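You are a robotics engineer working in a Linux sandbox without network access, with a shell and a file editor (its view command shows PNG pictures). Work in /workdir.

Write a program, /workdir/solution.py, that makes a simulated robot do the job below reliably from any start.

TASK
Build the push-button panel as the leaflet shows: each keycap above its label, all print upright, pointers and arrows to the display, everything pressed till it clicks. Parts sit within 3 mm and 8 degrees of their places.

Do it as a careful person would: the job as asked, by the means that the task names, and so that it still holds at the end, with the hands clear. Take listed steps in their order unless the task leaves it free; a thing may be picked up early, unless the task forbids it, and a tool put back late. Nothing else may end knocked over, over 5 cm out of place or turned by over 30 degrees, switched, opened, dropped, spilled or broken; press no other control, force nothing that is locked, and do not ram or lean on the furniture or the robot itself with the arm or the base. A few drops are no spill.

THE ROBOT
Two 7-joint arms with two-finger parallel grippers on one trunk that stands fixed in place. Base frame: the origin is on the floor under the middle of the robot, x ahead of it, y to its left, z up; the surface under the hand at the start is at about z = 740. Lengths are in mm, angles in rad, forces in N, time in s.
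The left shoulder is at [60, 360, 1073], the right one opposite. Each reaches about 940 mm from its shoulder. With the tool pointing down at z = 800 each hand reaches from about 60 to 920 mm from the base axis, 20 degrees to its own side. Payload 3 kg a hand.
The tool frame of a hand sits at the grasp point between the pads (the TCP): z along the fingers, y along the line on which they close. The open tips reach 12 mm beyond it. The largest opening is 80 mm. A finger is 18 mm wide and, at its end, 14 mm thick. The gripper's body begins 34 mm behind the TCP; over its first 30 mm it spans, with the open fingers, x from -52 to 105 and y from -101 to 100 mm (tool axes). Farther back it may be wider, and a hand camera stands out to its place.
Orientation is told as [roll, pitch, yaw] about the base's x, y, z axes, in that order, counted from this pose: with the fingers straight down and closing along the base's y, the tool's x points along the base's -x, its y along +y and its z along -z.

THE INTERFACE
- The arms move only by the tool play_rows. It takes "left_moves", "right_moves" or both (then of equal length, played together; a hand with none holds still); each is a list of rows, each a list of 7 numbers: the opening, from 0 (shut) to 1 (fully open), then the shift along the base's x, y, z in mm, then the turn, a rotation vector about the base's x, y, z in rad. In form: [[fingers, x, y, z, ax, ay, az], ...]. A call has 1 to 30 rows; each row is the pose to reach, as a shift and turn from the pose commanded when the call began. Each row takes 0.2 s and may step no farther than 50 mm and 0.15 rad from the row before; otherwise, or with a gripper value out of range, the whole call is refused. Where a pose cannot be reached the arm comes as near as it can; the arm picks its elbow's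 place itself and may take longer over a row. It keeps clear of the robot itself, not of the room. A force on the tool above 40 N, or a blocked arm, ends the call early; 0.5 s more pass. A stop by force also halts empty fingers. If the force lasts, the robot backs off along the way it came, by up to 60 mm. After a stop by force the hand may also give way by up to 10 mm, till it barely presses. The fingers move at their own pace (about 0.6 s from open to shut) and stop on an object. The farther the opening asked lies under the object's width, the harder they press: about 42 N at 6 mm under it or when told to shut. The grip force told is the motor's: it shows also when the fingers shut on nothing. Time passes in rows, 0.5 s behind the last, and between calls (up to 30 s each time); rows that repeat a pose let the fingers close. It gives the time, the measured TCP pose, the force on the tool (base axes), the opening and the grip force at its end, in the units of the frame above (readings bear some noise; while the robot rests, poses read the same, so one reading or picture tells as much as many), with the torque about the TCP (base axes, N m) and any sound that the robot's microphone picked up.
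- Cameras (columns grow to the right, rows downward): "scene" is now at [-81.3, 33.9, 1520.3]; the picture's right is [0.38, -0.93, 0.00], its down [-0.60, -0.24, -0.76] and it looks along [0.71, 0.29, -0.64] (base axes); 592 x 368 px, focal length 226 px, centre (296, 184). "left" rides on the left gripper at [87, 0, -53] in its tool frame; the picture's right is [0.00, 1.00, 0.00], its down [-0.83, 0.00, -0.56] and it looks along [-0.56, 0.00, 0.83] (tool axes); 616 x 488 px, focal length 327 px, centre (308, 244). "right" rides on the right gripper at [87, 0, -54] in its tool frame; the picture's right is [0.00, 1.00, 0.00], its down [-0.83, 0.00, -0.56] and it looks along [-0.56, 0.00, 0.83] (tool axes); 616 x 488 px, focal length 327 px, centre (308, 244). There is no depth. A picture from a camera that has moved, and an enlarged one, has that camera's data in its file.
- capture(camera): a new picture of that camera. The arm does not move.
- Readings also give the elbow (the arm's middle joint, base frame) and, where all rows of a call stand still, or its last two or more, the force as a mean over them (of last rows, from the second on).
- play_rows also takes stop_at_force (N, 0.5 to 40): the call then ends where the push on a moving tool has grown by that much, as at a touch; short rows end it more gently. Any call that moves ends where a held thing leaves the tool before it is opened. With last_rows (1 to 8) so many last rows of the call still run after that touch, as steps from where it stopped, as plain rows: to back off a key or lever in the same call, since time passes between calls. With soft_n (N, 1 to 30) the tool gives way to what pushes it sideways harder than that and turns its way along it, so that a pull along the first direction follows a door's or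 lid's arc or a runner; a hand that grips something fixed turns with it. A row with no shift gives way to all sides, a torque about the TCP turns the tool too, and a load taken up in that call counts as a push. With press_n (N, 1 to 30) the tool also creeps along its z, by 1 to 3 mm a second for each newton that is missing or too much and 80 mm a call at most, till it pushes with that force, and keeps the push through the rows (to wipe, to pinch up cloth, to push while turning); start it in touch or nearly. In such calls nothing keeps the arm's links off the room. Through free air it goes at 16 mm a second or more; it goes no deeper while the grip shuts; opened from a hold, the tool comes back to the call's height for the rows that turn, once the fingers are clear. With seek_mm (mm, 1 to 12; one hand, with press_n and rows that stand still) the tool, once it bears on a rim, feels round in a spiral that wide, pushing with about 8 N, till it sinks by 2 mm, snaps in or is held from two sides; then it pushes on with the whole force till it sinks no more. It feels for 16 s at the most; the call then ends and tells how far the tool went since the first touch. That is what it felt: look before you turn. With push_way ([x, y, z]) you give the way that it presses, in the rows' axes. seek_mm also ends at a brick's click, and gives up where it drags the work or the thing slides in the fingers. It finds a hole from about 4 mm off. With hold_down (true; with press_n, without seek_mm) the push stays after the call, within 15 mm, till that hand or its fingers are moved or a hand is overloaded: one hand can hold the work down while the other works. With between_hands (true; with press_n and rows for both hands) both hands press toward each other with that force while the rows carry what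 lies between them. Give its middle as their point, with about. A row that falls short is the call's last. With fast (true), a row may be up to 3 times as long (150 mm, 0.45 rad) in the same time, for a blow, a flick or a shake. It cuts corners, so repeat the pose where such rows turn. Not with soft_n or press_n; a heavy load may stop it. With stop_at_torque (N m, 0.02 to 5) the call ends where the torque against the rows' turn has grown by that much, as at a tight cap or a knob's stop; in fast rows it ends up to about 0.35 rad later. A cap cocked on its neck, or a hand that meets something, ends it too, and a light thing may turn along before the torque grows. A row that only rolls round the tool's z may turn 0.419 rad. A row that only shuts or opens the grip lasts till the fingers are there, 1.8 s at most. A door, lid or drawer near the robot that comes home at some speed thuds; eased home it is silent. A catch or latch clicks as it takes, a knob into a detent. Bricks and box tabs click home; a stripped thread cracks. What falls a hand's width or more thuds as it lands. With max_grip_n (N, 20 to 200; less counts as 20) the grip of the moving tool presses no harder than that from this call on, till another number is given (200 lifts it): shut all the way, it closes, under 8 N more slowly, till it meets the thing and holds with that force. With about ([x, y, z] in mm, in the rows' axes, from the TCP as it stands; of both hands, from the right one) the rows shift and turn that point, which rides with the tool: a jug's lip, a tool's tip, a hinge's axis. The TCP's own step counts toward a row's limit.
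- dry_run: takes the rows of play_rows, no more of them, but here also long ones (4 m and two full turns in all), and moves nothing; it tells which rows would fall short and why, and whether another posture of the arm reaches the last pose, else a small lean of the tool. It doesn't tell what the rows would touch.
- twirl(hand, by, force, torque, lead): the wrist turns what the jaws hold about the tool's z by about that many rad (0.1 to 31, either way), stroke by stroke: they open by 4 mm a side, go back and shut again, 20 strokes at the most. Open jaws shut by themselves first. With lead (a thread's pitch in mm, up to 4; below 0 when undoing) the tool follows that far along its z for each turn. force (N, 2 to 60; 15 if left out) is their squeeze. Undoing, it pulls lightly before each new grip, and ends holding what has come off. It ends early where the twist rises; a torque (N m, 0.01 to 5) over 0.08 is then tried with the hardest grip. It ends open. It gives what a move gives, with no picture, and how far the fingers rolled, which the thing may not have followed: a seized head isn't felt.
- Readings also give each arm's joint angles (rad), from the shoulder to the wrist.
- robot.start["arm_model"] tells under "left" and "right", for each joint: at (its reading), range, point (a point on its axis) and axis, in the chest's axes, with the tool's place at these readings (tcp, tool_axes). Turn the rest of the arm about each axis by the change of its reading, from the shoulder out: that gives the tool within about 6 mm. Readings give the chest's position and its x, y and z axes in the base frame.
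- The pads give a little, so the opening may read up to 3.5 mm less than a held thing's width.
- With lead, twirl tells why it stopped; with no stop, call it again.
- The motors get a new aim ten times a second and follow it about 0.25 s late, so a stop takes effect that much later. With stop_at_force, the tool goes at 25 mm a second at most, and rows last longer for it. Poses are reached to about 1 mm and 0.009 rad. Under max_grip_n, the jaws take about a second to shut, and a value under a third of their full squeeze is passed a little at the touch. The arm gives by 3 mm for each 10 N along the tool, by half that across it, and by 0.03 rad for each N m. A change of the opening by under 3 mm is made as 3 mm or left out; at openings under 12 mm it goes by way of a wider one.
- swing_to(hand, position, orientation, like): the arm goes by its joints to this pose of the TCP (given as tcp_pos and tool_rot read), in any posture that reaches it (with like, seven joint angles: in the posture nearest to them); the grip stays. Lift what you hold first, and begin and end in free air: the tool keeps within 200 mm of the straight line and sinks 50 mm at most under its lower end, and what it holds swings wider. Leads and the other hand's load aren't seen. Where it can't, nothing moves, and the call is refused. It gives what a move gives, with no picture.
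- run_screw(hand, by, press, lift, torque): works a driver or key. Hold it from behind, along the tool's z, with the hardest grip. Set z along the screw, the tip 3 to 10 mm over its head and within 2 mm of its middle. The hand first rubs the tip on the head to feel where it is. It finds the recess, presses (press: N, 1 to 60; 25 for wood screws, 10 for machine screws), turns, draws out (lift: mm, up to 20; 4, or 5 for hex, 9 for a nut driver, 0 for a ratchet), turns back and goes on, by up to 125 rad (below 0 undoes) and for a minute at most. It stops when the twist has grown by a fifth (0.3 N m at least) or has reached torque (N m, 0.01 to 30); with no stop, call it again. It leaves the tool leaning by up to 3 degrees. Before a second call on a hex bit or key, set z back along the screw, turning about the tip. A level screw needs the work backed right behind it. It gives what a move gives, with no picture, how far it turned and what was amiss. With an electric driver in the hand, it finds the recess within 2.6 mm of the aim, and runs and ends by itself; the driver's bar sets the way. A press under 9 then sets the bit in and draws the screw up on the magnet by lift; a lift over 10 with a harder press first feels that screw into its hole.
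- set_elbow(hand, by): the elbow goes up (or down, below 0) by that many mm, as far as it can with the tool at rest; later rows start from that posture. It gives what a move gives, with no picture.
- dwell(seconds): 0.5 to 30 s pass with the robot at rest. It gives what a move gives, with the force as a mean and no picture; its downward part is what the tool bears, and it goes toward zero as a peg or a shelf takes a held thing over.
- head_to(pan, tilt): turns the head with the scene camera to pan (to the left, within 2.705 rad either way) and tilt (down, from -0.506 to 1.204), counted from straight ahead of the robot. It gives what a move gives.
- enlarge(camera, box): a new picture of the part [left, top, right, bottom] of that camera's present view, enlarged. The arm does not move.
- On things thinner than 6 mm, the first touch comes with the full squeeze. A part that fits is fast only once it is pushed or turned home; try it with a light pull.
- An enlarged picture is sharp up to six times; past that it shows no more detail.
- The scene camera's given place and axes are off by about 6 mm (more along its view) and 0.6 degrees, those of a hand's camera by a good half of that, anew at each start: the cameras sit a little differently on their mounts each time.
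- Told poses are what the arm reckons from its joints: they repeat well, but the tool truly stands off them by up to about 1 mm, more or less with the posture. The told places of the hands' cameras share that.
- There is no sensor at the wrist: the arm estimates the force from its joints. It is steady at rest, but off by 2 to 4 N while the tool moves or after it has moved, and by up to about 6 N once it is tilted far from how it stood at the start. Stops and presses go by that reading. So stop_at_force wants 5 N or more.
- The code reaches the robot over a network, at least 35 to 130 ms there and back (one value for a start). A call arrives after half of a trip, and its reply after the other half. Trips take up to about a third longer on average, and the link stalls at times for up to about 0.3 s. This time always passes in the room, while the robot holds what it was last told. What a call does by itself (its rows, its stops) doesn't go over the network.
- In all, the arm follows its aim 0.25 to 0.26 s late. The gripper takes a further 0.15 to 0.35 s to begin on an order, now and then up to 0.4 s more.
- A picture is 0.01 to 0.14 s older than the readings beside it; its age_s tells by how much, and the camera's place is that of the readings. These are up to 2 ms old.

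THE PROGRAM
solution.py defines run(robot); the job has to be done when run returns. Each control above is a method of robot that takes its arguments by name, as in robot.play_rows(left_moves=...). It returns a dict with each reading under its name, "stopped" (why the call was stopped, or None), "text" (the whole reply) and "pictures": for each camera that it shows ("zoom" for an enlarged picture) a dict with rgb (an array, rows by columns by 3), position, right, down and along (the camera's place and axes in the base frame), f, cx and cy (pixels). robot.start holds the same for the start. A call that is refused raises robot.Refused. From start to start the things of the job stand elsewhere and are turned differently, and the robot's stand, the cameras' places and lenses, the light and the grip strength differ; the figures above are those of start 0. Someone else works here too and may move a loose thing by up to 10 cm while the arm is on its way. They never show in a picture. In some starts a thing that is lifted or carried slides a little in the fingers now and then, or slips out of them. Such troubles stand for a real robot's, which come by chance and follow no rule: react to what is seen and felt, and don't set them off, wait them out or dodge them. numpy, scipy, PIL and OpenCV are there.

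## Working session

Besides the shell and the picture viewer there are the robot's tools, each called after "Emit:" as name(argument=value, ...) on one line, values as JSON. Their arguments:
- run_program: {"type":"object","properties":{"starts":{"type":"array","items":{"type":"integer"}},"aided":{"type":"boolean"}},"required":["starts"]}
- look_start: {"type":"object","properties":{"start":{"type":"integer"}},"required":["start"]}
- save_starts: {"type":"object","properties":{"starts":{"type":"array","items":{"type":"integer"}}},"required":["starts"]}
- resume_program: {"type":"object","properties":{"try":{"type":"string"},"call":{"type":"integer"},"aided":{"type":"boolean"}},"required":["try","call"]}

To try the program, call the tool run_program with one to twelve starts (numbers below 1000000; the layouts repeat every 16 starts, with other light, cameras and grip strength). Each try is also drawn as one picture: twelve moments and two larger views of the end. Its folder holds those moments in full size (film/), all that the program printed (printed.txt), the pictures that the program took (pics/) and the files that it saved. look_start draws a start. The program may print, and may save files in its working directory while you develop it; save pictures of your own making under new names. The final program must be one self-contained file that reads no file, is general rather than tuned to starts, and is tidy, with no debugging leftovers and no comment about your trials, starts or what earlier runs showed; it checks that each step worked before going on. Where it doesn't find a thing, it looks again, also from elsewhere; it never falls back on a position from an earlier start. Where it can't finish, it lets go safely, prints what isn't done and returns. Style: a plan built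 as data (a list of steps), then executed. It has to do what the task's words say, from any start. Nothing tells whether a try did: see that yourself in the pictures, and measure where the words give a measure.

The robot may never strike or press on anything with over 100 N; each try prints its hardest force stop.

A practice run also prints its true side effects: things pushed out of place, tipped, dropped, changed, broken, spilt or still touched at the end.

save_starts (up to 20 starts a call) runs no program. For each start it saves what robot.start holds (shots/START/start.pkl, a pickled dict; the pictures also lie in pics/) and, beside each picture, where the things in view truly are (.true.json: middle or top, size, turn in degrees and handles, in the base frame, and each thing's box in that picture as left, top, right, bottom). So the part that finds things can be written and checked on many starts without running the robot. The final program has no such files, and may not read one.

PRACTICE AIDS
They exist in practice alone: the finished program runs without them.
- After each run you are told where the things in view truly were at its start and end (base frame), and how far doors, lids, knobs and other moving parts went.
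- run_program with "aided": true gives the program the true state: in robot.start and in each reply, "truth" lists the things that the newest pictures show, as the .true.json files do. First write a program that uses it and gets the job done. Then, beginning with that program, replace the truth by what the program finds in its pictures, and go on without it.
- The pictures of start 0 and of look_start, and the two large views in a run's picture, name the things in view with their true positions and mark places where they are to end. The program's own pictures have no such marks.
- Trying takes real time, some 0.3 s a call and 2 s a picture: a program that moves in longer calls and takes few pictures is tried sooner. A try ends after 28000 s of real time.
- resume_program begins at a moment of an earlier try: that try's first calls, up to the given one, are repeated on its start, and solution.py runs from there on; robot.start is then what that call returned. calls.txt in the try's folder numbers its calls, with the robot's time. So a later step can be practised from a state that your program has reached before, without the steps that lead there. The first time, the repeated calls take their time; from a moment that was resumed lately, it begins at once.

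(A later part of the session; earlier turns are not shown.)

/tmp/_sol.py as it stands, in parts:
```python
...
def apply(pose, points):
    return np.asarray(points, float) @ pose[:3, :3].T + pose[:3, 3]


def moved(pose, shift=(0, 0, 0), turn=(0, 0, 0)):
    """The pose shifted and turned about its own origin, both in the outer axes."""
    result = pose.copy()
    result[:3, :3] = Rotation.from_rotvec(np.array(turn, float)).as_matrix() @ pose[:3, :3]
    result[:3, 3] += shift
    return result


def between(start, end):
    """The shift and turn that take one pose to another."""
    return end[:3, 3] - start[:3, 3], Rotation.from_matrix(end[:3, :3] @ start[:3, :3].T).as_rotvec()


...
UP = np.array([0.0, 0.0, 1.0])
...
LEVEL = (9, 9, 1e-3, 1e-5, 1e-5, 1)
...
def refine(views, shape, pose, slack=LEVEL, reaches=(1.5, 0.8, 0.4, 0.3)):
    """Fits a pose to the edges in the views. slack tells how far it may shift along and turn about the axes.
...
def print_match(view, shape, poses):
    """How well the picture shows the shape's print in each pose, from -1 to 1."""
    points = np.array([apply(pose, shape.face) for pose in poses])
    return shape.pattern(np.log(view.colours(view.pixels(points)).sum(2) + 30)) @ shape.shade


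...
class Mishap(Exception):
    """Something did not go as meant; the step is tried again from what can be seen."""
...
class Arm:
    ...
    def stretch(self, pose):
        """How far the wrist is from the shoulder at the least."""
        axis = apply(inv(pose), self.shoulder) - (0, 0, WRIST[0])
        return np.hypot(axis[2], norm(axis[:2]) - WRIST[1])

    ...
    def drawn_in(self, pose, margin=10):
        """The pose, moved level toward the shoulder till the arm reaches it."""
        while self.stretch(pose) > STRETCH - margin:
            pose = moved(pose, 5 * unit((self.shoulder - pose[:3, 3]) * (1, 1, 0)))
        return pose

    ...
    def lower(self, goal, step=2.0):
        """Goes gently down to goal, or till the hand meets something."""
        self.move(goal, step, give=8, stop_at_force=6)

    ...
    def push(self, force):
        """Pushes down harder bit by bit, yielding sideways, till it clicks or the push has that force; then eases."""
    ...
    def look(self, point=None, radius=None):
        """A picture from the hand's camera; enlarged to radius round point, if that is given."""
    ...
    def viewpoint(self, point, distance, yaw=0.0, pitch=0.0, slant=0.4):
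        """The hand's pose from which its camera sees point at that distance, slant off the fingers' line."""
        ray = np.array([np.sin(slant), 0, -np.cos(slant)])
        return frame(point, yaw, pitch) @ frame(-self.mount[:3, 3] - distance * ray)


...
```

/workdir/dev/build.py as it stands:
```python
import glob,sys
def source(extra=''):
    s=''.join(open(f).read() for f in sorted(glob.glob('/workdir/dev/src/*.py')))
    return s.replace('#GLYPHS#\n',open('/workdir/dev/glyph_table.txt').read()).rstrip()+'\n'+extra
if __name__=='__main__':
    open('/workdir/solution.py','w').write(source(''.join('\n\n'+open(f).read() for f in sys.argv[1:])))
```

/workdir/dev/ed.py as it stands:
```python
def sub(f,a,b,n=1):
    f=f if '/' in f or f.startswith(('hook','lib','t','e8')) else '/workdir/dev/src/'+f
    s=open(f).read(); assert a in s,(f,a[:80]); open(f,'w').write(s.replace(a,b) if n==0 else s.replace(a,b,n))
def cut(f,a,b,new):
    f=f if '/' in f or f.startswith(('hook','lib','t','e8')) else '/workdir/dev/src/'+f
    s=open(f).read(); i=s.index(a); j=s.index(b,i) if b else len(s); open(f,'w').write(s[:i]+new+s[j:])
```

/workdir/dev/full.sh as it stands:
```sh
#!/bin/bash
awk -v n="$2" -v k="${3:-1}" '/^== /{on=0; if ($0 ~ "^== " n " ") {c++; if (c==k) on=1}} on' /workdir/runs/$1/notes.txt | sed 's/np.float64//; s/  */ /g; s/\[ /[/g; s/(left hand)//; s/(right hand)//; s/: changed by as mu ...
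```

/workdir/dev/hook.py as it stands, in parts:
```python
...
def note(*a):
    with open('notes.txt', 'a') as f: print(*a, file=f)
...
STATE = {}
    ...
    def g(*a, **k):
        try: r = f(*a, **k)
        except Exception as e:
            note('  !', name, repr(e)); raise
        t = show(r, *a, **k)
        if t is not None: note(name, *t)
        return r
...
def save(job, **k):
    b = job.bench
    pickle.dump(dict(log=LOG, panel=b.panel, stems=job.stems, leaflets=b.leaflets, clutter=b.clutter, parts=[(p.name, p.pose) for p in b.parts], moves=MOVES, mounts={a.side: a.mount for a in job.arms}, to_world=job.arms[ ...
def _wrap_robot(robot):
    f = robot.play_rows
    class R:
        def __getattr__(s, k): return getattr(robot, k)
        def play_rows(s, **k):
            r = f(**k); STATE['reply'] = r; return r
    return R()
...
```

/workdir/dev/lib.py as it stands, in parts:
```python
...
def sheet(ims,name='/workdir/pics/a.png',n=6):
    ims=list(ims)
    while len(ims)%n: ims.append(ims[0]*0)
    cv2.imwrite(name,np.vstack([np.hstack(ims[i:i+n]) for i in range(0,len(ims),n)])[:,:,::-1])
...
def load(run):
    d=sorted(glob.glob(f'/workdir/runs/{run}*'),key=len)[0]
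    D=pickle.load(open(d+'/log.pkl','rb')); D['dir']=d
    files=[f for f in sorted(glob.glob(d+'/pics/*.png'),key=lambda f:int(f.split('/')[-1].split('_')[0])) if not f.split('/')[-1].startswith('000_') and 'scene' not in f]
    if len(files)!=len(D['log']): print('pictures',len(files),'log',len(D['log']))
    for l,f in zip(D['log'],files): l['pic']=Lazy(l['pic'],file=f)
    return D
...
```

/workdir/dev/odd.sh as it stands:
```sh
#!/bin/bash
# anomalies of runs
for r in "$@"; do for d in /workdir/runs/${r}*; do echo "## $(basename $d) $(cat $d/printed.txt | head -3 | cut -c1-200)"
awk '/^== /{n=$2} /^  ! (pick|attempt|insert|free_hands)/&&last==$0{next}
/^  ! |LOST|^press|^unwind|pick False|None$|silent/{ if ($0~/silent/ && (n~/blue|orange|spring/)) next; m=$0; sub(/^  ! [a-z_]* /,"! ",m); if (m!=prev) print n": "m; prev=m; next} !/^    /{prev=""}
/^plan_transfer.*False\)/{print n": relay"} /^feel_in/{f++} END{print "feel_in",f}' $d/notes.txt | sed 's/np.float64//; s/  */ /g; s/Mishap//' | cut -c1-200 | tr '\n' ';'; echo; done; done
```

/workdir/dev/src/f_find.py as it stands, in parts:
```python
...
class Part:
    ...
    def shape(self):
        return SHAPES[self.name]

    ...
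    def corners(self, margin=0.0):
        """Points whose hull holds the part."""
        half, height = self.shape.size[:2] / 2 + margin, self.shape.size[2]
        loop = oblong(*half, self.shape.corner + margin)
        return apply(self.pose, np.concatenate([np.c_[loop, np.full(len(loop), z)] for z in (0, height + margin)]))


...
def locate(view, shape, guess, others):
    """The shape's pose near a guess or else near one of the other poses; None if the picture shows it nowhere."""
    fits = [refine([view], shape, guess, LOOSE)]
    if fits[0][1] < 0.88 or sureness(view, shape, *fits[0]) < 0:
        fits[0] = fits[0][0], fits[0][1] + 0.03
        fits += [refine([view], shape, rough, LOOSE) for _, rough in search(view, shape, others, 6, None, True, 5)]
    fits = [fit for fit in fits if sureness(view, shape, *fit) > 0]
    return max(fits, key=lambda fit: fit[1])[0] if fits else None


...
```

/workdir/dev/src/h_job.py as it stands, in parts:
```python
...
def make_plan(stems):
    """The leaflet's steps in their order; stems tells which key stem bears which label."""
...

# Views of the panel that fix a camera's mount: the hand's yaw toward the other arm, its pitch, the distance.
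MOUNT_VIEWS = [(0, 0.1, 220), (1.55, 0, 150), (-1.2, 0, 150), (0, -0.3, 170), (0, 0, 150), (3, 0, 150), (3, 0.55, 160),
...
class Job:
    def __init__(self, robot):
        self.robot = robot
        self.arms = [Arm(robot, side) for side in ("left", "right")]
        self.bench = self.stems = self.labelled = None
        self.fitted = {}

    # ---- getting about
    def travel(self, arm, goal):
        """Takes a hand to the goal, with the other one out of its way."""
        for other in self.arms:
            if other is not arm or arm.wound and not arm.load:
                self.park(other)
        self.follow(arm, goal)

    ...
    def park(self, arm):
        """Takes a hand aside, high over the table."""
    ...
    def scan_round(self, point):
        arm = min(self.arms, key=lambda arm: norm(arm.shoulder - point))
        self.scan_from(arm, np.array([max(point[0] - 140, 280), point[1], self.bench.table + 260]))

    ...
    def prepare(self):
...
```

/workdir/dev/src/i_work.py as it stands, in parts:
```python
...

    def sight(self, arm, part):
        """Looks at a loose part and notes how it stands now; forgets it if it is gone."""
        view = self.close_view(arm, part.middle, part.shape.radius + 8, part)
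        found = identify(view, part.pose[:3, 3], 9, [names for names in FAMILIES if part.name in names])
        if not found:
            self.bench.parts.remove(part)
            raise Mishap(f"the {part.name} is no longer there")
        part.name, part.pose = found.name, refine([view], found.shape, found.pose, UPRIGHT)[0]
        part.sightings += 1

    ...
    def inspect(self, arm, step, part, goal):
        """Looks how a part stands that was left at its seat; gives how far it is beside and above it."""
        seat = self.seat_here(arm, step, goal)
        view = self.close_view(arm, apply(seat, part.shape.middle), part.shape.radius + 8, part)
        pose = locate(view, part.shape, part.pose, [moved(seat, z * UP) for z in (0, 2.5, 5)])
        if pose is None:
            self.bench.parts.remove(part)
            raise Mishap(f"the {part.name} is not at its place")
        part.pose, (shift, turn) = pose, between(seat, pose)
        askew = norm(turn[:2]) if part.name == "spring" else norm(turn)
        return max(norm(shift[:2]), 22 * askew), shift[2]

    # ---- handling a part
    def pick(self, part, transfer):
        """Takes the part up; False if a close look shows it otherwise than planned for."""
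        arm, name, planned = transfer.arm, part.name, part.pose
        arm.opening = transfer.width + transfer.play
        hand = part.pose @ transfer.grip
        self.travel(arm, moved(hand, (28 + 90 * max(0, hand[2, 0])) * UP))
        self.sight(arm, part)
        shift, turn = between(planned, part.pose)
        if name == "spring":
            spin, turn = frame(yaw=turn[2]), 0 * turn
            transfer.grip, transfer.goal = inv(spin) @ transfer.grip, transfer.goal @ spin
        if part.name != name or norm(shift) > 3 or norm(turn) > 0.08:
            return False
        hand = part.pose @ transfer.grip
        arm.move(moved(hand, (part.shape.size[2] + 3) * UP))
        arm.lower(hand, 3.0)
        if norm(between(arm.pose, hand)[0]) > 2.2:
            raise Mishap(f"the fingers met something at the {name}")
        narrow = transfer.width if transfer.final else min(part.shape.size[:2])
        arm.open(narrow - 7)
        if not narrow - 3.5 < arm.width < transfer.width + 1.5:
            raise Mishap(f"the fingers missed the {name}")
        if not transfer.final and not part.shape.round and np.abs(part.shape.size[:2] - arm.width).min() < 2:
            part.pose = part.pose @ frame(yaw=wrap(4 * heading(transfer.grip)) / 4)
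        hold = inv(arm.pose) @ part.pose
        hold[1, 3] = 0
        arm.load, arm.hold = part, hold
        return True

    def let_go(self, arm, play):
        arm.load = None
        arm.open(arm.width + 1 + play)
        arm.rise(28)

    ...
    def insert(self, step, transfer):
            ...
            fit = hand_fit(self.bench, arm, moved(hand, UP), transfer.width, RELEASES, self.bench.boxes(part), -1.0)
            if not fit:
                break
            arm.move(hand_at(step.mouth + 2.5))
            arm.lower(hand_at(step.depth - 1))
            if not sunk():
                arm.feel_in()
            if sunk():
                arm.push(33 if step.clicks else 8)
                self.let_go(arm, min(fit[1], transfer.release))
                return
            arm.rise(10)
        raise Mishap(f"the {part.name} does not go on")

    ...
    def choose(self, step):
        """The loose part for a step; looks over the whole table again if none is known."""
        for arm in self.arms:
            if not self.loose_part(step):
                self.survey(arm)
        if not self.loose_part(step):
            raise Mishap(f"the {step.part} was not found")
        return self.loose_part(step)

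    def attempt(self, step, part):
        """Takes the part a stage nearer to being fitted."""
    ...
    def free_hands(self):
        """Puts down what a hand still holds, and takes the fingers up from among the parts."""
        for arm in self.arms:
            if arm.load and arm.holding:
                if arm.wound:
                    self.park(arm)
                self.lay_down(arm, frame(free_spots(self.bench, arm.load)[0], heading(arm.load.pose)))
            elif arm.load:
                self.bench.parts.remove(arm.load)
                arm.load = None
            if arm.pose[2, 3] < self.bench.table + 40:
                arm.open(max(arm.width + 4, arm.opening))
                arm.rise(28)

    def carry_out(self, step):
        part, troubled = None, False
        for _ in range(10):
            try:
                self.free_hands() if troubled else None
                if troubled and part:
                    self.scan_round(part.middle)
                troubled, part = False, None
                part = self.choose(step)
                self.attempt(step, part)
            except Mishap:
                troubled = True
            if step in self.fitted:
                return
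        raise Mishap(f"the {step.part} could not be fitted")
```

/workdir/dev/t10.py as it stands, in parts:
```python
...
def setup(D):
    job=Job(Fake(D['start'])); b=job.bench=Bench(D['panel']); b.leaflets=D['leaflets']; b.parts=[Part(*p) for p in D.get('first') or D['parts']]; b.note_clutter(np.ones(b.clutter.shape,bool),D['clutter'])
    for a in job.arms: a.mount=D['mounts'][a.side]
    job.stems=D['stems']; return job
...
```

View /workdir/pics/a.png

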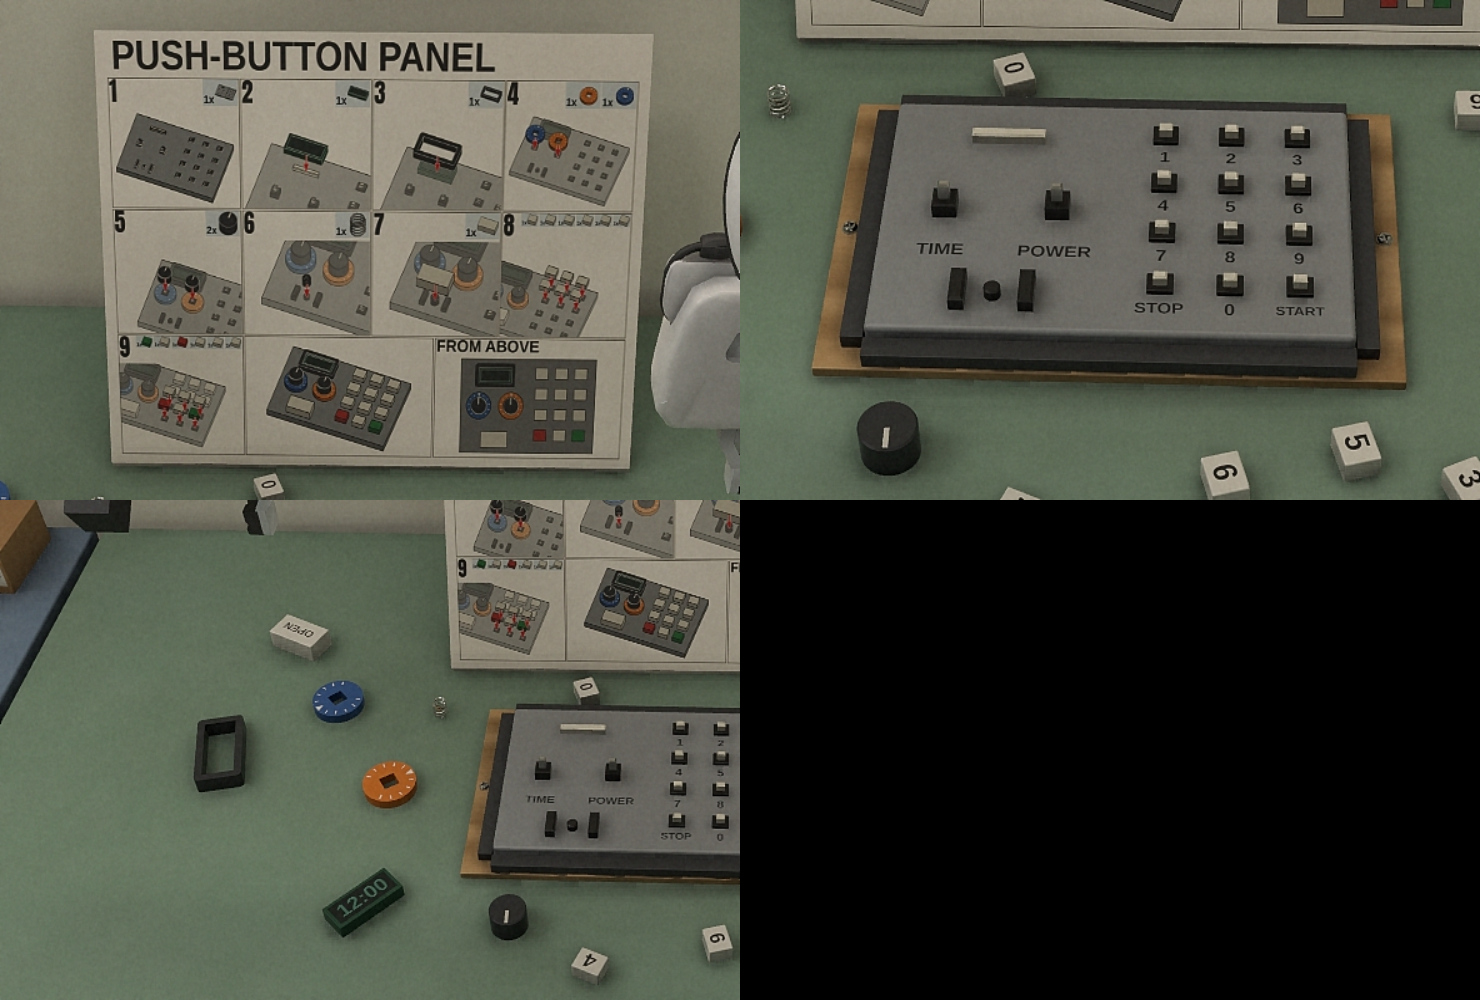

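```bash
cd /workdir/dev && python - <<'E'
from ed import *
sub('f_find.py','fits[0][1] + 0.03','fits[0][1] + 0.04')
sub('h_job.py','''        self.fitted = {}
''','''        self.fitted = {}    # the part that each finished step has fitted
        self.doubts = []    # places round which the table wants a new look
''')
sub('i_work.py','''    def sight(self, arm, part):''','''    def lose(self, part):
        """Forgets where a part is; it will be looked for round its last place."""
        self.bench.parts.remove(part)
        self.doubts.append(part.middle)

    def sight(self, arm, part):''')
sub('i_work.py','''            self.bench.parts.remove(part)
            raise Mishap(f"the {part.name} is no longer there")''','''            self.lose(part)
            raise Mishap(f"the {part.name} is no longer there")''')
sub('i_work.py','''            self.bench.parts.remove(part)
            raise Mishap(f"the {part.name} is not at its place")''','''            self.lose(part)
            raise Mishap(f"the {part.name} is not at its place")''')
sub('i_work.py','''                self.bench.parts.remove(arm.load)
''','''                self.lose(arm.load)
''')
sub('i_work.py','''        """The loose part for a step; looks over the whole table again if none is known."""
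''','''        """The loose part for a step; looks over the whole table again if none is known."""
        while self.doubts:
            self.scan_round(self.doubts.pop())
''')
sub('i_work.py','''            raise Mishap(f"the fingers met something at the {name}")''','''            self.doubts.append(part.middle)
            raise Mishap(f"the fingers met something at the {name}")''')
sub('i_work.py','arm.push(33 if step.clicks else 8)','arm.push(33)')
sub('i_work.py','if arm.pose[2, 3] < self.bench.table + 40:','if arm.pose[2, 3] < self.bench.table + 38:')
cut('i_work.py','    def carry_out(',None,'''    def carry_out(self, step):
        """Works at a step till its part is fitted."""
        trouble = f"the {step.part} does not stay at its place"
        for _ in range(10):
            try:
                self.free_hands()
                self.attempt(step, self.choose(step))
            except Mishap as mishap:
                trouble = str(mishap)
            if step in self.fitted:
                return
        raise Mishap(trouble)

    def review(self):
        """Looks at the finished panel, and takes back each step whose printed part is not seen at its place."""
        arm = self.arms[0]
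        unseen = {step: part for step, part in self.fitted.items() if part.shape.ink}
        for y in (61, -61):
            point = apply(self.bench.panel, (0, y, 10))
            self.travel(arm, arm.drawn_in(arm.viewpoint(point, 190, 0, 0.25, 0.4)))
            view = arm.look(point, 75)
            panel = refine([view], self.labelled, self.bench.panel, LEVEL, (2, 1, 0.6, 0.4))[0]
            for step, part in list(unseen.items()):
                seat = panel @ inv(self.bench.panel) @ part.pose
                pose = refine([view], part.shape, seat)[0]
                if misplacement(part, seat, pose)[0] < 3 and print_match(view, part.shape, [pose])[0] > 0.5:
                    del unseen[step]
        for step in unseen:
            del self.fitted[step]

    def finish(self):
        """Leaves both hands empty and clear of the work."""
        with suppress(Mishap):
            self.free_hands()
        for arm in self.arms:
            if arm.load:
                arm.lower(moved(arm.aim, (self.bench.table - arm.load.corners()[:, 2].min()) * UP))
                self.let_go(arm, 6)
            with suppress(Mishap):
                self.park(arm)


def run(robot):
    job, plan = Job(robot), []
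    try:
        job.prepare()
        plan = make_plan(job.stems)
        for step in plan:
            job.carry_out(step)
        job.review()
    except (Mishap, robot.Refused) as trouble:
        print(f"Stopped: {trouble}.")
    if job.bench:
        job.finish()
    undone = [step.part for step in plan if step not in job.fitted] if plan else ["the whole panel"]
    print(f"Not done: {', '.join(undone)}." if undone else "The panel is built.")
''')
sub('i_work.py','''        part.pose, (shift, turn) = pose, between(seat, pose)
        askew = norm(turn[:2]) if part.name == "spring" else norm(turn)
        return max(norm(shift[:2]), 22 * askew), shift[2]
''','''        part.pose = pose
        return misplacement(part, seat, pose)
''')
sub('h_job.py','''# Views of the panel''','''def misplacement(part, seat, pose):
    """How far a part's pose is beside its seat, with 8 degrees counted as 3 mm, and how far above it."""
    shift, turn = between(seat, pose)
    askew = norm(turn[:2]) if part.name == "spring" else norm(turn)
    return max(norm(shift[:2]), 21.5 * askew), shift[2]


# Views of the panel''')
E
cat > e8.py <<'E'
_carry = Job.carry_out
def _carry2(job, step):
    if not STATE.get('first'): STATE['first'] = [(p.name, p.pose) for p in job.bench.parts]; note(len(STATE['first']), 'parts')
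    STATE['step'] = step.part; note('==', step.part, round(_time.process_time())); _carry(job, step)
Job.carry_out = _carry2
_init0 = Job.__init__
def _init1(job, robot): _init0(job, robot); STATE['job'] = job
Job.__init__ = _init1
_run = run
def run(robot):
    try: _run(_wrap_robot(robot))
    finally:
        if STATE['job'].bench: save(STATE['job'], first=STATE.get('first'))
E
python - <<'E'
from t10 import *
D=load('022_start6'); job=setup(D); a=job.arms[0]
for y in (61,-61):
    p=apply(D['panel'],(0,y,10)); g=a.viewpoint(p,190,0,.25,.4); print(g[:3,3],a.stretch(g),(g@a.mount)[:3,3]-p)
E
cd ..; python dev/build.py dev/hook.py dev/e8.py
```

```text
[757.37  66.7  892.33] 719.5797422189635 [-28.39   0.   187.87]
[757.23 -55.3  892.33] 771.1044130120654 [-28.39   0.   187.87]
```

Emit:
run_program(starts=[16,18,20,23,24,25])

```text
start 16: the program crashed; ended at 115 s after 163 calls; force stops 0; side effects: none; picture: runs/023_start16/film.png
truly, at the start (base frame, mm): time dial ring middle [509.0, 227.0, 744.0], turned -154.0 degrees; power dial ring middle [404.0, 365.0, 744.0], turned -127.0 degrees; button spring middle [796.0, 181.0, 746.0], turned -156.0 degrees; seven keycap middle [675.0, -131.0, 746.0], turned 104.0 degrees; start keycap middle [709.0, -205.0, 746.0], turned -88.0 degrees; two keycap middle [547.0, -186.0, 746.0], turned 66.0 degrees; four keycap middle [772.0, -141.0, 746.0], turned 125.0 degrees; nine keycap middle [581.0, -252.0, 746.0], turned 178.0 degrees; zero keycap middle [469.0, -38.0, 746.0], turned -134.0 degrees; stop keycap middle [788.0, 132.0, 746.0], turned -174.0 degrees; one keycap middle [732.0, -93.0, 746.0], turned 145.0 degrees; six keycap middle [511.0, 7.0, 746.0], turned -81.0 degrees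; three keycap middle [456.0, 44.0, 746.0], turned 7.0 degrees; eight keycap middle [552.0, -70.0, 746.0], turned -98.0 degrees; five keycap middle [627.0, -154.0, 746.0], turned 13.0 degrees; pointer knob middle [672.0, 318.0, 749.0], turned -5.0 degrees
truly, at the end (base frame, mm): time dial ring middle [509.0, 227.0, 744.0], turned -154.0 degrees; power dial ring middle [404.0, 365.0, 744.0], turned -127.0 degrees; button spring middle [796.0, 181.0, 746.0], turned -156.0 degrees; seven keycap middle [675.0, -131.0, 746.0], turned 104.0 degrees; start keycap middle [709.0, -205.0, 746.0], turned -88.0 degrees; two keycap middle [547.0, -186.0, 746.0], turned 66.0 degrees; four keycap middle [772.0, -141.0, 746.0], turned 125.0 degrees; nine keycap middle [581.0, -252.0, 746.0], turned 178.0 degrees; zero keycap middle [469.0, -38.0, 746.0], turned -134.0 degrees; stop keycap middle [788.0, 132.0, 746.0], turned -174.0 degrees; one keycap middle [732.0, -93.0, 746.0], turned 145.0 degrees; six keycap middle [511.0, 7.0, 746.0], turned -81.0 degrees; three keycap middle [456.0, 44.0, 746.0], turned 7.0 degrees; eight keycap middle [552.0, -70.0, 746.0], turned -98.0 degrees; five keycap middle [627.0, -154.0, 746.0], turned 13.0 degrees; pointer knob middle [672.0, 318.0, 749.0], turned -5.0 degrees
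Traceback (most recent call last):
  File "solution.py", line 1592, in run
    try: _run(_wrap_robot(robot))
         ~~~~^^^^^^^^^^^^^^^^^^^^
  File "solution.py", line 1500, in run
    job.carry_out(step)
    ~~~~~~~~~~~~~^^^^^^
  File "solution.py", line 1585, in _carry2
    STATE['step'] = step.part; note('==', step.part, round(_time.process_time())); _carry(job, step)
                                                                                   ~~~~~~^^^^^^^^^^^
  File "solution.py", line 1578, in _carry2
    STATE['step'] = step.part; note('==', step.part, round(_time.process_time())); _carry(job, step)
                                                                                   ~~~~~~^^^^^^^^^^^
  File "solution.py", line 1578, in _carry2
    STATE['step'] = step.part; note('==', step.part, round(_time.process_time())); _carry(job, step)
                                                                                   ~~~~~~^^^^^^^^^^^
  File "solution.py", line 1578, in _carry2
    STATE['step'] = step.part; note('==', step.part, round(_time.process_time())); _carry(job, step)
                                                                                   ~~~~~~^^^^^^^^^^^
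  File "solution.py", line 1513, in note
    with open('notes.txt', 'a') as f: print(*a, file=f)
         ~~~~^^^^^^^^^^^^^^^^^^
RecursionError: maximum recursion depth exceeded

start 18: the program crashed; ended at 107 s after 138 calls; force stops 0; side effects: none; picture: runs/023_start18/film.png
truly, at the start (base frame, mm): time dial ring middle [447.0, 369.0, 744.0], turned -128.0 degrees; power dial ring middle [768.0, 387.0, 744.0], turned 65.0 degrees; button spring middle [444.0, 183.0, 746.0], turned 122.0 degrees; seven keycap middle [521.0, 18.0, 746.0], turned 5.0 degrees; start keycap middle [441.0, -74.0, 746.0], turned 79.0 degrees; two keycap middle [784.0, -133.0, 746.0], turned -117.0 degrees; four keycap middle [580.0, -52.0, 746.0], turned 105.0 degrees; nine keycap middle [834.0, -226.0, 746.0], turned -70.0 degrees; zero keycap middle [502.0, -205.0, 746.0], turned -100.0 degrees; stop keycap middle [789.0, -376.0, 746.0], turned -9.0 degrees; one keycap middle [483.0, -122.0, 746.0], turned 82.0 degrees; six keycap middle [689.0, -201.0, 746.0], turned 150.0 degrees; three keycap middle [462.0, -18.0, 746.0], turned -158.0 degrees; eight keycap middle [545.0, -227.0, 746.0], turned 127.0 degrees; five keycap middle [772.0, -319.0, 746.0], turned -29.0 degrees; pointer knob middle [927.0, 398.0, 749.0], turned -132.0 degrees
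truly, at the end (base frame, mm): time dial ring middle [447.0, 369.0, 744.0], turned -128.0 degrees; power dial ring middle [768.0, 387.0, 744.0], turned 65.0 degrees; button spring middle [444.0, 183.0, 746.0], turned 122.0 degrees; seven keycap middle [521.0, 18.0, 746.0], turned 5.0 degrees; start keycap middle [441.0, -74.0, 746.0], turned 79.0 degrees; two keycap middle [784.0, -133.0, 746.0], turned -117.0 degrees; four keycap middle [580.0, -52.0, 746.0], turned 105.0 degrees; nine keycap middle [834.0, -226.0, 746.0], turned -70.0 degrees; zero keycap middle [502.0, -205.0, 746.0], turned -100.0 degrees; stop keycap middle [789.0, -376.0, 746.0], turned -9.0 degrees; one keycap middle [483.0, -122.0, 746.0], turned 82.0 degrees; six keycap middle [689.0, -201.0, 746.0], turned 150.0 degrees; three keycap middle [462.0, -18.0, 746.0], turned -158.0 degrees; eight keycap middle [545.0, -227.0, 746.0], turned 127.0 degrees; five keycap middle [772.0, -319.0, 746.0], turned -29.0 degrees; pointer knob middle [927.0, 398.0, 749.0], turned -132.0 degrees
Traceback (most recent call last):
  File "solution.py", line 1592, in run
    try: _run(_wrap_robot(robot))
         ~~~~^^^^^^^^^^^^^^^^^^^^
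  File "solution.py", line 1500, in run
    job.carry_out(step)
    ~~~~~~~~~~~~~^^^^^^
  File "solution.py", line 1585, in _carry2
    STATE['step'] = step.part; note('==', step.part, round(_time.process_time())); _carry(job, step)
                                                                                   ~~~~~~^^^^^^^^^^^
  File "solution.py", line 1578, in _carry2
    STATE['step'] = step.part; note('==', step.part, round(_time.process_time())); _carry(job, step)
                                                                                   ~~~~~~^^^^^^^^^^^
  File "solution.py", line 1578, in _carry2
    STATE['step'] = step.part; note('==', step.part, round(_time.process_time())); _carry(job, step)
                                                                                   ~~~~~~^^^^^^^^^^^
  File "solution.py", line 1578, in _carry2
    STATE['step'] = step.part; note('==', step.part, round(_time.process_time())); _carry(job, step)
                                                                                   ~~~~~~^^^^^^^^^^^
  File "solution.py", line 1513, in note
    with open('notes.txt', 'a') as f: print(*a, file=f)
         ~~~~^^^^^^^^^^^^^^^^^^
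RecursionError: maximum recursion depth exceeded

start 20: the program crashed; ended at 108 s after 149 calls; force stops 0; side effects: none; picture: runs/023_start20/film.png
truly, at the start (base frame, mm): time dial ring middle [880.0, 338.0, 744.0], turned -156.0 degrees; power dial ring middle [519.0, 192.0, 744.0], turned -66.0 degrees; button spring middle [753.0, 185.0, 746.0], turned 35.0 degrees; seven keycap middle [554.0, -275.0, 746.0], turned 33.0 degrees; start keycap middle [440.0, 29.0, 746.0], turned 78.0 degrees; two keycap middle [649.0, -385.0, 746.0], turned -148.0 degrees; four keycap middle [705.0, -222.0, 746.0], turned -115.0 degrees; nine keycap middle [392.0, -345.0, 746.0], turned -78.0 degrees; zero keycap middle [873.0, -272.0, 746.0], turned 52.0 degrees; stop keycap middle [502.0, -2.0, 746.0], turned 44.0 degrees; one keycap middle [597.0, -176.0, 746.0], turned 175.0 degrees; six keycap middle [779.0, -193.0, 746.0], turned -67.0 degrees; three keycap middle [750.0, -288.0, 746.0], turned -14.0 degrees; eight keycap middle [639.0, -257.0, 746.0], turned -120.0 degrees; five keycap middle [588.0, -322.0, 746.0], turned 89.0 degrees; pointer knob middle [783.0, -20.0, 749.0], turned -75.0 degrees
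truly, at the end (base frame, mm): time dial ring middle [880.0, 338.0, 744.0], turned -156.0 degrees; power dial ring middle [519.0, 192.0, 744.0], turned -66.0 degrees; button spring middle [753.0, 185.0, 746.0], turned 35.0 degrees; seven keycap middle [554.0, -275.0, 746.0], turned 33.0 degrees; start keycap middle [440.0, 29.0, 746.0], turned 78.0 degrees; two keycap middle [649.0, -385.0, 746.0], turned -148.0 degrees; four keycap middle [705.0, -222.0, 746.0], turned -115.0 degrees; nine keycap middle [392.0, -345.0, 746.0], turned -78.0 degrees; zero keycap middle [873.0, -272.0, 746.0], turned 52.0 degrees; stop keycap middle [502.0, -2.0, 746.0], turned 44.0 degrees; one keycap middle [597.0, -176.0, 746.0], turned 175.0 degrees; six keycap middle [779.0, -193.0, 746.0], turned -67.0 degrees; three keycap middle [750.0, -288.0, 746.0], turned -14.0 degrees; eight keycap middle [639.0, -257.0, 746.0], turned -120.0 degrees; five keycap middle [588.0, -322.0, 746.0], turned 89.0 degrees; pointer knob middle [783.0, -20.0, 749.0], turned -75.0 degrees
Traceback (most recent call last):
  File "solution.py", line 1592, in run
    try: _run(_wrap_robot(robot))
         ~~~~^^^^^^^^^^^^^^^^^^^^
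  File "solution.py", line 1500, in run
    job.carry_out(step)
    ~~~~~~~~~~~~~^^^^^^
  File "solution.py", line 1585, in _carry2
    STATE['step'] = step.part; note('==', step.part, round(_time.process_time())); _carry(job, step)
                                                                                   ~~~~~~^^^^^^^^^^^
  File "solution.py", line 1578, in _carry2
    STATE['step'] = step.part; note('==', step.part, round(_time.process_time())); _carry(job, step)
                                                                                   ~~~~~~^^^^^^^^^^^
  File "solution.py", line 1578, in _carry2
    STATE['step'] = step.part; note('==', step.part, round(_time.process_time())); _carry(job, step)
                                                                                   ~~~~~~^^^^^^^^^^^
  File "solution.py", line 1578, in _carry2
    STATE['step'] = step.part; note('==', step.part, round(_time.process_time())); _carry(job, step)
                                                                                   ~~~~~~^^^^^^^^^^^
  File "solution.py", line 1513, in note
    with open('notes.txt', 'a') as f: print(*a, file=f)
         ~~~~^^^^^^^^^^^^^^^^^^
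RecursionError: maximum recursion depth exceeded

start 23: the program crashed; ended at 106 s after 149 calls; force stops 0; side effects: none; picture: runs/023_start23/film.png
truly, at the start (base frame, mm): time dial ring middle [476.0, 93.0, 744.0], turned -24.0 degrees; power dial ring middle [670.0, 266.0, 744.0], turned 110.0 degrees; seven keycap middle [455.0, -252.0, 746.0], turned 169.0 degrees; start keycap middle [530.0, -73.0, 746.0], turned 113.0 degrees; two keycap middle [608.0, -243.0, 746.0], turned -144.0 degrees; four keycap middle [672.0, -210.0, 746.0], turned 128.0 degrees; nine keycap middle [837.0, -369.0, 746.0], turned 177.0 degrees; zero keycap middle [438.0, -165.0, 746.0], turned 8.0 degrees; stop keycap middle [778.0, -333.0, 746.0], turned 130.0 degrees; one keycap middle [626.0, -169.0, 746.0], turned -149.0 degrees; six keycap middle [699.0, -357.0, 746.0], turned 154.0 degrees; three keycap middle [681.0, -288.0, 746.0], turned -73.0 degrees; eight keycap middle [556.0, -380.0, 746.0], turned -6.0 degrees; five keycap middle [754.0, -290.0, 746.0], turned -164.0 degrees; pointer knob middle [741.0, 193.0, 749.0], turned -116.0 degrees; pointer knob middle [555.0, 270.0, 749.0], turned 7.0 degrees
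truly, at the end (base frame, mm): time dial ring middle [476.0, 93.0, 744.0], turned -24.0 degrees; power dial ring middle [670.0, 266.0, 744.0], turned 110.0 degrees; button spring middle [400.0, 163.0, 746.0], turned -133.0 degrees; seven keycap middle [455.0, -252.0, 746.0], turned 169.0 degrees; start keycap middle [530.0, -73.0, 746.0], turned 113.0 degrees; two keycap middle [608.0, -243.0, 746.0], turned -144.0 degrees; four keycap middle [672.0, -210.0, 746.0], turned 128.0 degrees; nine keycap middle [837.0, -369.0, 746.0], turned 177.0 degrees; zero keycap middle [438.0, -165.0, 746.0], turned 8.0 degrees; stop keycap middle [778.0, -333.0, 746.0], turned 130.0 degrees; one keycap middle [626.0, -169.0, 746.0], turned -149.0 degrees; six keycap middle [699.0, -357.0, 746.0], turned 154.0 degrees; three keycap middle [681.0, -288.0, 746.0], turned -73.0 degrees; eight keycap middle [556.0, -380.0, 746.0], turned -6.0 degrees; five keycap middle [754.0, -290.0, 746.0], turned -164.0 degrees; pointer knob middle [741.0, 193.0, 749.0], turned -116.0 degrees
Traceback (most recent call last):
  File "solution.py", line 1592, in run
    try: _run(_wrap_robot(robot))
         ~~~~^^^^^^^^^^^^^^^^^^^^
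  File "solution.py", line 1500, in run
    job.carry_out(step)
    ~~~~~~~~~~~~~^^^^^^
  File "solution.py", line 1585, in _carry2
    STATE['step'] = step.part; note('==', step.part, round(_time.process_time())); _carry(job, step)
                                                                                   ~~~~~~^^^^^^^^^^^
  File "solution.py", line 1578, in _carry2
    STATE['step'] = step.part; note('==', step.part, round(_time.process_time())); _carry(job, step)
                                                                                   ~~~~~~^^^^^^^^^^^
  File "solution.py", line 1578, in _carry2
    STATE['step'] = step.part; note('==', step.part, round(_time.process_time())); _carry(job, step)
                                                                                   ~~~~~~^^^^^^^^^^^
  File "solution.py", line 1578, in _carry2
    STATE['step'] = step.part; note('==', step.part, round(_time.process_time())); _carry(job, step)
                                                                                   ~~~~~~^^^^^^^^^^^
  File "solution.py", line 1513, in note
    with open('notes.txt', 'a') as f: print(*a, file=f)
         ~~~~^^^^^^^^^^^^^^^^^^
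RecursionError: maximum recursion depth exceeded

start 24: the program crashed; ended at 115 s after 155 calls; force stops 0; side effects: none; picture: runs/023_start24/film.png
truly, at the start (base frame, mm): time dial ring middle [427.0, -75.0, 744.0], turned 173.0 degrees; power dial ring middle [648.0, 172.0, 744.0], turned 25.0 degrees; button spring middle [502.0, 355.0, 746.0], turned -12.0 degrees; seven keycap middle [492.0, -27.0, 746.0], turned -49.0 degrees; start keycap middle [743.0, -334.0, 746.0], turned 47.0 degrees; two keycap middle [510.0, -193.0, 746.0], turned -145.0 degrees; four keycap middle [577.0, -336.0, 746.0], turned -11.0 degrees; nine keycap middle [547.0, 47.0, 746.0], turned 22.0 degrees; zero keycap middle [529.0, -308.0, 746.0], turned 72.0 degrees; stop keycap middle [783.0, -272.0, 746.0], turned -26.0 degrees; one keycap middle [729.0, -425.0, 746.0], turned 58.0 degrees; six keycap middle [711.0, -264.0, 746.0], turned -66.0 degrees; three keycap middle [773.0, -215.0, 746.0], turned 82.0 degrees; eight keycap middle [509.0, -237.0, 746.0], turned -103.0 degrees; five keycap middle [782.0, -160.0, 746.0], turned -144.0 degrees; pointer knob middle [639.0, 291.0, 749.0], turned 7.0 degrees
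truly, at the end (base frame, mm): time dial ring middle [427.0, -75.0, 744.0], turned 173.0 degrees; power dial ring middle [648.0, 172.0, 744.0], turned 25.0 degrees; button spring middle [502.0, 355.0, 746.0], turned -12.0 degrees; seven keycap middle [492.0, -27.0, 746.0], turned -49.0 degrees; start keycap middle [743.0, -334.0, 746.0], turned 47.0 degrees; two keycap middle [510.0, -193.0, 746.0], turned -145.0 degrees; four keycap middle [577.0, -336.0, 746.0], turned -11.0 degrees; nine keycap middle [547.0, 47.0, 746.0], turned 22.0 degrees; zero keycap middle [529.0, -308.0, 746.0], turned 72.0 degrees; stop keycap middle [783.0, -272.0, 746.0], turned -26.0 degrees; one keycap middle [729.0, -425.0, 746.0], turned 58.0 degrees; six keycap middle [711.0, -264.0, 746.0], turned -66.0 degrees; three keycap middle [773.0, -215.0, 746.0], turned 82.0 degrees; eight keycap middle [509.0, -237.0, 746.0], turned -103.0 degrees; five keycap middle [782.0, -160.0, 746.0], turned -144.0 degrees; pointer knob middle [639.0, 291.0, 749.0], turned 7.0 degrees
Traceback (most recent call last):
  File "solution.py", line 1592, in run
    try: _run(_wrap_robot(robot))
         ~~~~^^^^^^^^^^^^^^^^^^^^
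  File "solution.py", line 1500, in run
    job.carry_out(step)
    ~~~~~~~~~~~~~^^^^^^
  File "solution.py", line 1585, in _carry2
    STATE['step'] = step.part; note('==', step.part, round(_time.process_time())); _carry(job, step)
                                                                                   ~~~~~~^^^^^^^^^^^
  File "solution.py", line 1578, in _carry2
    STATE['step'] = step.part; note('==', step.part, round(_time.process_time())); _carry(job, step)
                                                                                   ~~~~~~^^^^^^^^^^^
  File "solution.py", line 1578, in _carry2
    STATE['step'] = step.part; note('==', step.part, round(_time.process_time())); _carry(job, step)
                                                                                   ~~~~~~^^^^^^^^^^^
  File "solution.py", line 1578, in _carry2
    STATE['step'] = step.part; note('==', step.part, round(_time.process_time())); _carry(job, step)
                                                                                   ~~~~~~^^^^^^^^^^^
  File "solution.py", line 1513, in note
    with open('notes.txt', 'a') as f: print(*a, file=f)
         ~~~~^^^^^^^^^^^^^^^^^^
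RecursionError: maximum recursion depth exceeded

start 25: the program crashed; ended at 115 s after 151 calls; force stops 0; side effects: none; picture: runs/023_start25/film.png
truly, at the start (base frame, mm): time dial ring middle [564.0, 125.0, 744.0], turned 75.0 degrees; power dial ring middle [890.0, 193.0, 744.0], turned 82.0 degrees; button spring middle [741.0, 230.0, 746.0], turned -144.0 degrees; seven keycap middle [588.0, -226.0, 746.0], turned 178.0 degrees; start keycap middle [771.0, -413.0, 746.0], turned -12.0 degrees; two keycap middle [474.0, -249.0, 746.0], turned 18.0 degrees; four keycap middle [657.0, -466.0, 746.0], turned 100.0 degrees; nine keycap middle [841.0, -83.0, 746.0], turned 21.0 degrees; zero keycap middle [489.0, -122.0, 746.0], turned -150.0 degrees; stop keycap middle [675.0, -358.0, 746.0], turned -98.0 degrees; one keycap middle [578.0, -133.0, 746.0], turned -123.0 degrees; six keycap middle [443.0, -191.0, 746.0], turned 104.0 degrees; three keycap middle [543.0, -379.0, 746.0], turned -122.0 degrees; eight keycap middle [545.0, -218.0, 746.0], turned -161.0 degrees; five keycap middle [847.0, -410.0, 746.0], turned 180.0 degrees; pointer knob middle [571.0, 18.0, 749.0], turned -111.0 degrees
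truly, at the end (base frame, mm): time dial ring middle [564.0, 125.0, 744.0], turned 75.0 degrees; power dial ring middle [890.0, 193.0, 744.0], turned 82.0 degrees; button spring middle [741.0, 230.0, 746.0], turned -144.0 degrees; seven keycap middle [588.0, -226.0, 746.0], turned 178.0 degrees; start keycap middle [771.0, -413.0, 746.0], turned -12.0 degrees; two keycap middle [474.0, -249.0, 746.0], turned 18.0 degrees; four keycap middle [657.0, -466.0, 746.0], turned 100.0 degrees; nine keycap middle [841.0, -83.0, 746.0], turned 21.0 degrees; zero keycap middle [489.0, -122.0, 746.0], turned -150.0 degrees; stop keycap middle [675.0, -358.0, 746.0], turned -98.0 degrees; one keycap middle [578.0, -133.0, 746.0], turned -123.0 degrees; six keycap middle [443.0, -191.0, 746.0], turned 104.0 degrees; three keycap middle [543.0, -379.0, 746.0], turned -122.0 degrees; eight keycap middle [545.0, -218.0, 746.0], turned -161.0 degrees; five keycap middle [847.0, -410.0, 746.0], turned 180.0 degrees; pointer knob middle [571.0, 18.0, 749.0], turned -111.0 degrees
Traceback (most recent call last):
  File "solution.py", line 1592, in run
    try: _run(_wrap_robot(robot))
         ~~~~^^^^^^^^^^^^^^^^^^^^
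  File "solution.py", line 1500, in run
    job.carry_out(step)
    ~~~~~~~~~~~~~^^^^^^
  File "solution.py", line 1585, in _carry2
    STATE['step'] = step.part; note('==', step.part, round(_time.process_time())); _carry(job, step)
                                                                                   ~~~~~~^^^^^^^^^^^
  File "solution.py", line 1578, in _carry2
    STATE['step'] = step.part; note('==', step.part, round(_time.process_time())); _carry(job, step)
                                                                                   ~~~~~~^^^^^^^^^^^
  File "solution.py", line 1578, in _carry2
    STATE['step'] = step.part; note('==', step.part, round(_time.process_time())); _carry(job, step)
                                                                                   ~~~~~~^^^^^^^^^^^
  File "solution.py", line 1578, in _carry2
    STATE['step'] = step.part; note('==', step.part, round(_time.process_time())); _carry(job, step)
                                                                                   ~~~~~~^^^^^^^^^^^
  File "solution.py", line 1513, in note
    with open('notes.txt', 'a') as f: print(*a, file=f)
         ~~~~^^^^^^^^^^^^^^^^^^
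RecursionError: maximum recursion depth exceeded
```

```bash
cd /workdir/dev && python - <<'E'
from ed import *
cut('hook.py','_carry = Job.carry_out',None,'')
sub('i_work.py','''        arm = self.arms[0]
        unseen''','''        unseen''')
sub('i_work.py','''        for y in (61, -61):
            point = apply(self.bench.panel, (0, y, 10))
            self.travel(arm, arm.drawn_in(arm.viewpoint(point, 190, 0, 0.25, 0.4)))''','''        for arm in self.arms[::-1]:
            point = apply(self.bench.panel, (0, 61 * arm.hand, 10))
            self.travel(arm, arm.drawn_in(arm.viewpoint(point, 190, 0, 0.1)))''')
sub('i_work.py','view = arm.look(point, 75)','view = arm.look(point, 80)')
E
cd ..; python dev/build.py dev/hook.py dev/e8.py; grep -n "_carry" solution.py
```

```text
1577:_carry = Job.carry_out
1578:def _carry2(job, step):
1580:    STATE['step'] = step.part; note('==', step.part, round(_time.process_time())); _carry(job, step)
1581:Job.carry_out = _carry2
```

Emit:
run_program(starts=[16])

```text
start 16: the program ran to its end; ended at 627 s after 610 calls; force stops 0; side effects: none; picture: runs/024_start16/film.png
truly, at the start (base frame, mm): time dial ring middle [509.0, 227.0, 744.0], turned -154.0 degrees; power dial ring middle [404.0, 365.0, 744.0], turned -127.0 degrees; button spring middle [796.0, 181.0, 746.0], turned -156.0 degrees; seven keycap middle [675.0, -131.0, 746.0], turned 104.0 degrees; start keycap middle [709.0, -205.0, 746.0], turned -88.0 degrees; two keycap middle [547.0, -186.0, 746.0], turned 66.0 degrees; four keycap middle [772.0, -141.0, 746.0], turned 125.0 degrees; nine keycap middle [581.0, -252.0, 746.0], turned 178.0 degrees; zero keycap middle [469.0, -38.0, 746.0], turned -134.0 degrees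; stop keycap middle [788.0, 132.0, 746.0], turned -174.0 degrees; one keycap middle [732.0, -93.0, 746.0], turned 145.0 degrees; six keycap middle [511.0, 7.0, 746.0], turned -81.0 degrees; three keycap middle [456.0, 44.0, 746.0], turned 7.0 degrees; eight keycap middle [552.0, -70.0, 746.0], turned -98.0 degrees; five keycap middle [627.0, -154.0, 746.0], turned 13.0 degrees; pointer knob middle [672.0, 318.0, 749.0], turned -5.0 degrees
truly, at the end (base frame, mm): time dial ring middle [667.0, 196.0, 764.0], turned -90.0 degrees; power dial ring middle [667.0, 136.0, 764.0], turned -90.0 degrees; button spring middle [609.0, 166.0, 766.0], turned -74.0 degrees; seven keycap middle [651.0, 80.0, 769.0], turned -90.0 degrees; two keycap middle [721.0, 44.0, 769.0], turned -90.0 degrees; four keycap middle [686.0, 80.0, 769.0], turned -90.0 degrees; stop keycap middle [616.0, 80.0, 769.0], turned -90.0 degrees; one keycap middle [721.0, 80.0, 769.0], turned -90.0 degrees; pointer knob middle [666.0, 136.0, 778.0], turned -91.0 degrees; pointer knob middle [666.0, 196.0, 778.0], turned -90.0 degrees; clock display middle [717.0, 166.0, 766.0], turned -90.0 degrees; display bezel middle [717.0, 166.0, 767.0], turned 90.0 degrees; door button middle [608.0, 166.0, 769.0], turned -90.0 degrees; push cap middle [520.0, -550.0, 745.0], turned -90.0 degrees; push cap middle [520.0, -505.0, 745.0], turned -90.0 degrees; push cap middle [520.0, -595.0, 745.0], turned -90.0 degrees
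Not done: blue ring, orange ring.
```

```bash
cd /workdir/dev && ./odd.sh 024; ./full.sh 024_start16 blue | tail -14 | cut -c1-140; ./full.sh 024_start16 orange | grep -c heard;  ./full.sh 024_start16 spring | grep "push\|insp" | tail -4; python - <<'E'
from lib import *
D=load('024_start16'); ims=[l['pic']['rgb'][::-1,::-1] for l in D['log'] if l['tag']=='review']; sheet(ims,n=2)
E
```

```text
## 024_start16 Not done: blue ring, orange ring.
bezel: LOST [741.53 268.35 792.49] 33.6 stopped in row 7 (left hand): the held thing left the tool; the commanded pose is now the measured one;bezel: ! ('the bezel has slipped out');feel_in 11;
feel_in [665.39 196.66 760.44]
 184.6 l push<insert [665.13 196.51 774.35] err [1.49 0.53 3.45] [-2. -2. -0.] F [-2. 0.7 5.1] w 44.8 
 185.4 l push<insert [665.33 196.51 774.35] err [2.33 0.34 6.45] [-1. -5. -0.] F [-1.6 -0.6 9.5] w 44.8 
 186.1 l push<insert [665.73 196.41 774.35] err [3.32 0.19 9.45] [-3. -9. 2.] F [0.2 -0.6 14.8] w 44.8 
 186.9 l push<insert [665.73 196.41 774.35] err [3.74 0.13 12.45] [-3. -11. 2.] F [-0.8 2.1 21. ] w 44.8 
 187.6 l push<insert [665.73 196.41 774.25] err [4.25 -0.2 15.35] [-3. -12. 2.] F [-4.3 2.4 27.7] w 44.8 
 188.4 l push<insert [665.73 196.41 774.25] err [4.99 -0.52 17.47] [-2. -16. 2.] F [-2.3 0.8 31. ] w 44.8 
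 189.2 l push<insert [665.73 196.51 774.25] err [5.34 -0.53 18.27] [-2. -16. -0.] F [-2. 0.4 30.5] w 44.8 
 189.9 l push<insert [665.73 196.51 774.15] err [5.68 -0.61 19.17] [-2. -16. 2.] F [-2.8 1.2 32.3] w 44.4 
 190.7 l ease<push [665.53 196.61 774.35] err [0.63 0.81 0.65] [-0. 2. 0.] F [0.6 0.2 0.4] w 44.4 
 191.8 l open<let_go [665.43 196.61 774.25] err [0.53 0.81 0.55] [-0. 2. 0.] F [0.6 0.1 -0.4] w 51.4 
 192.8 l rise<let_go [665.73 196.51 802.15] err [0.83 0.71 0.45] [-0. 2. -0.] F [1.1 -0.6 -2.6] w 51.4 
seat_here [-0.13 0.11 0.31] [0.5 0.3 0. ]
inspect [0.5 -0.4] silent
0
 290.3 l push<insert [607.54 165.54 771.88] err [3.84 -1.5 14.98] [-0. -6. -9.] F [-4.7 1.7 30.7] w 11.9 
 291.1 l push<insert [607.54 165.54 771.88] err [4.44 -1.71 15.9 ] [-0. -8. -8.] F [-2.8 1.9 31.8] w 11.9 
 291.8 l ease<push [607.64 165.54 771.98] err [0.14 -0.26 -0.12] [0. 2. 0.] F [0.4 0.1 0.8] w 11.9 
inspect [1.7 1.6] silent
```

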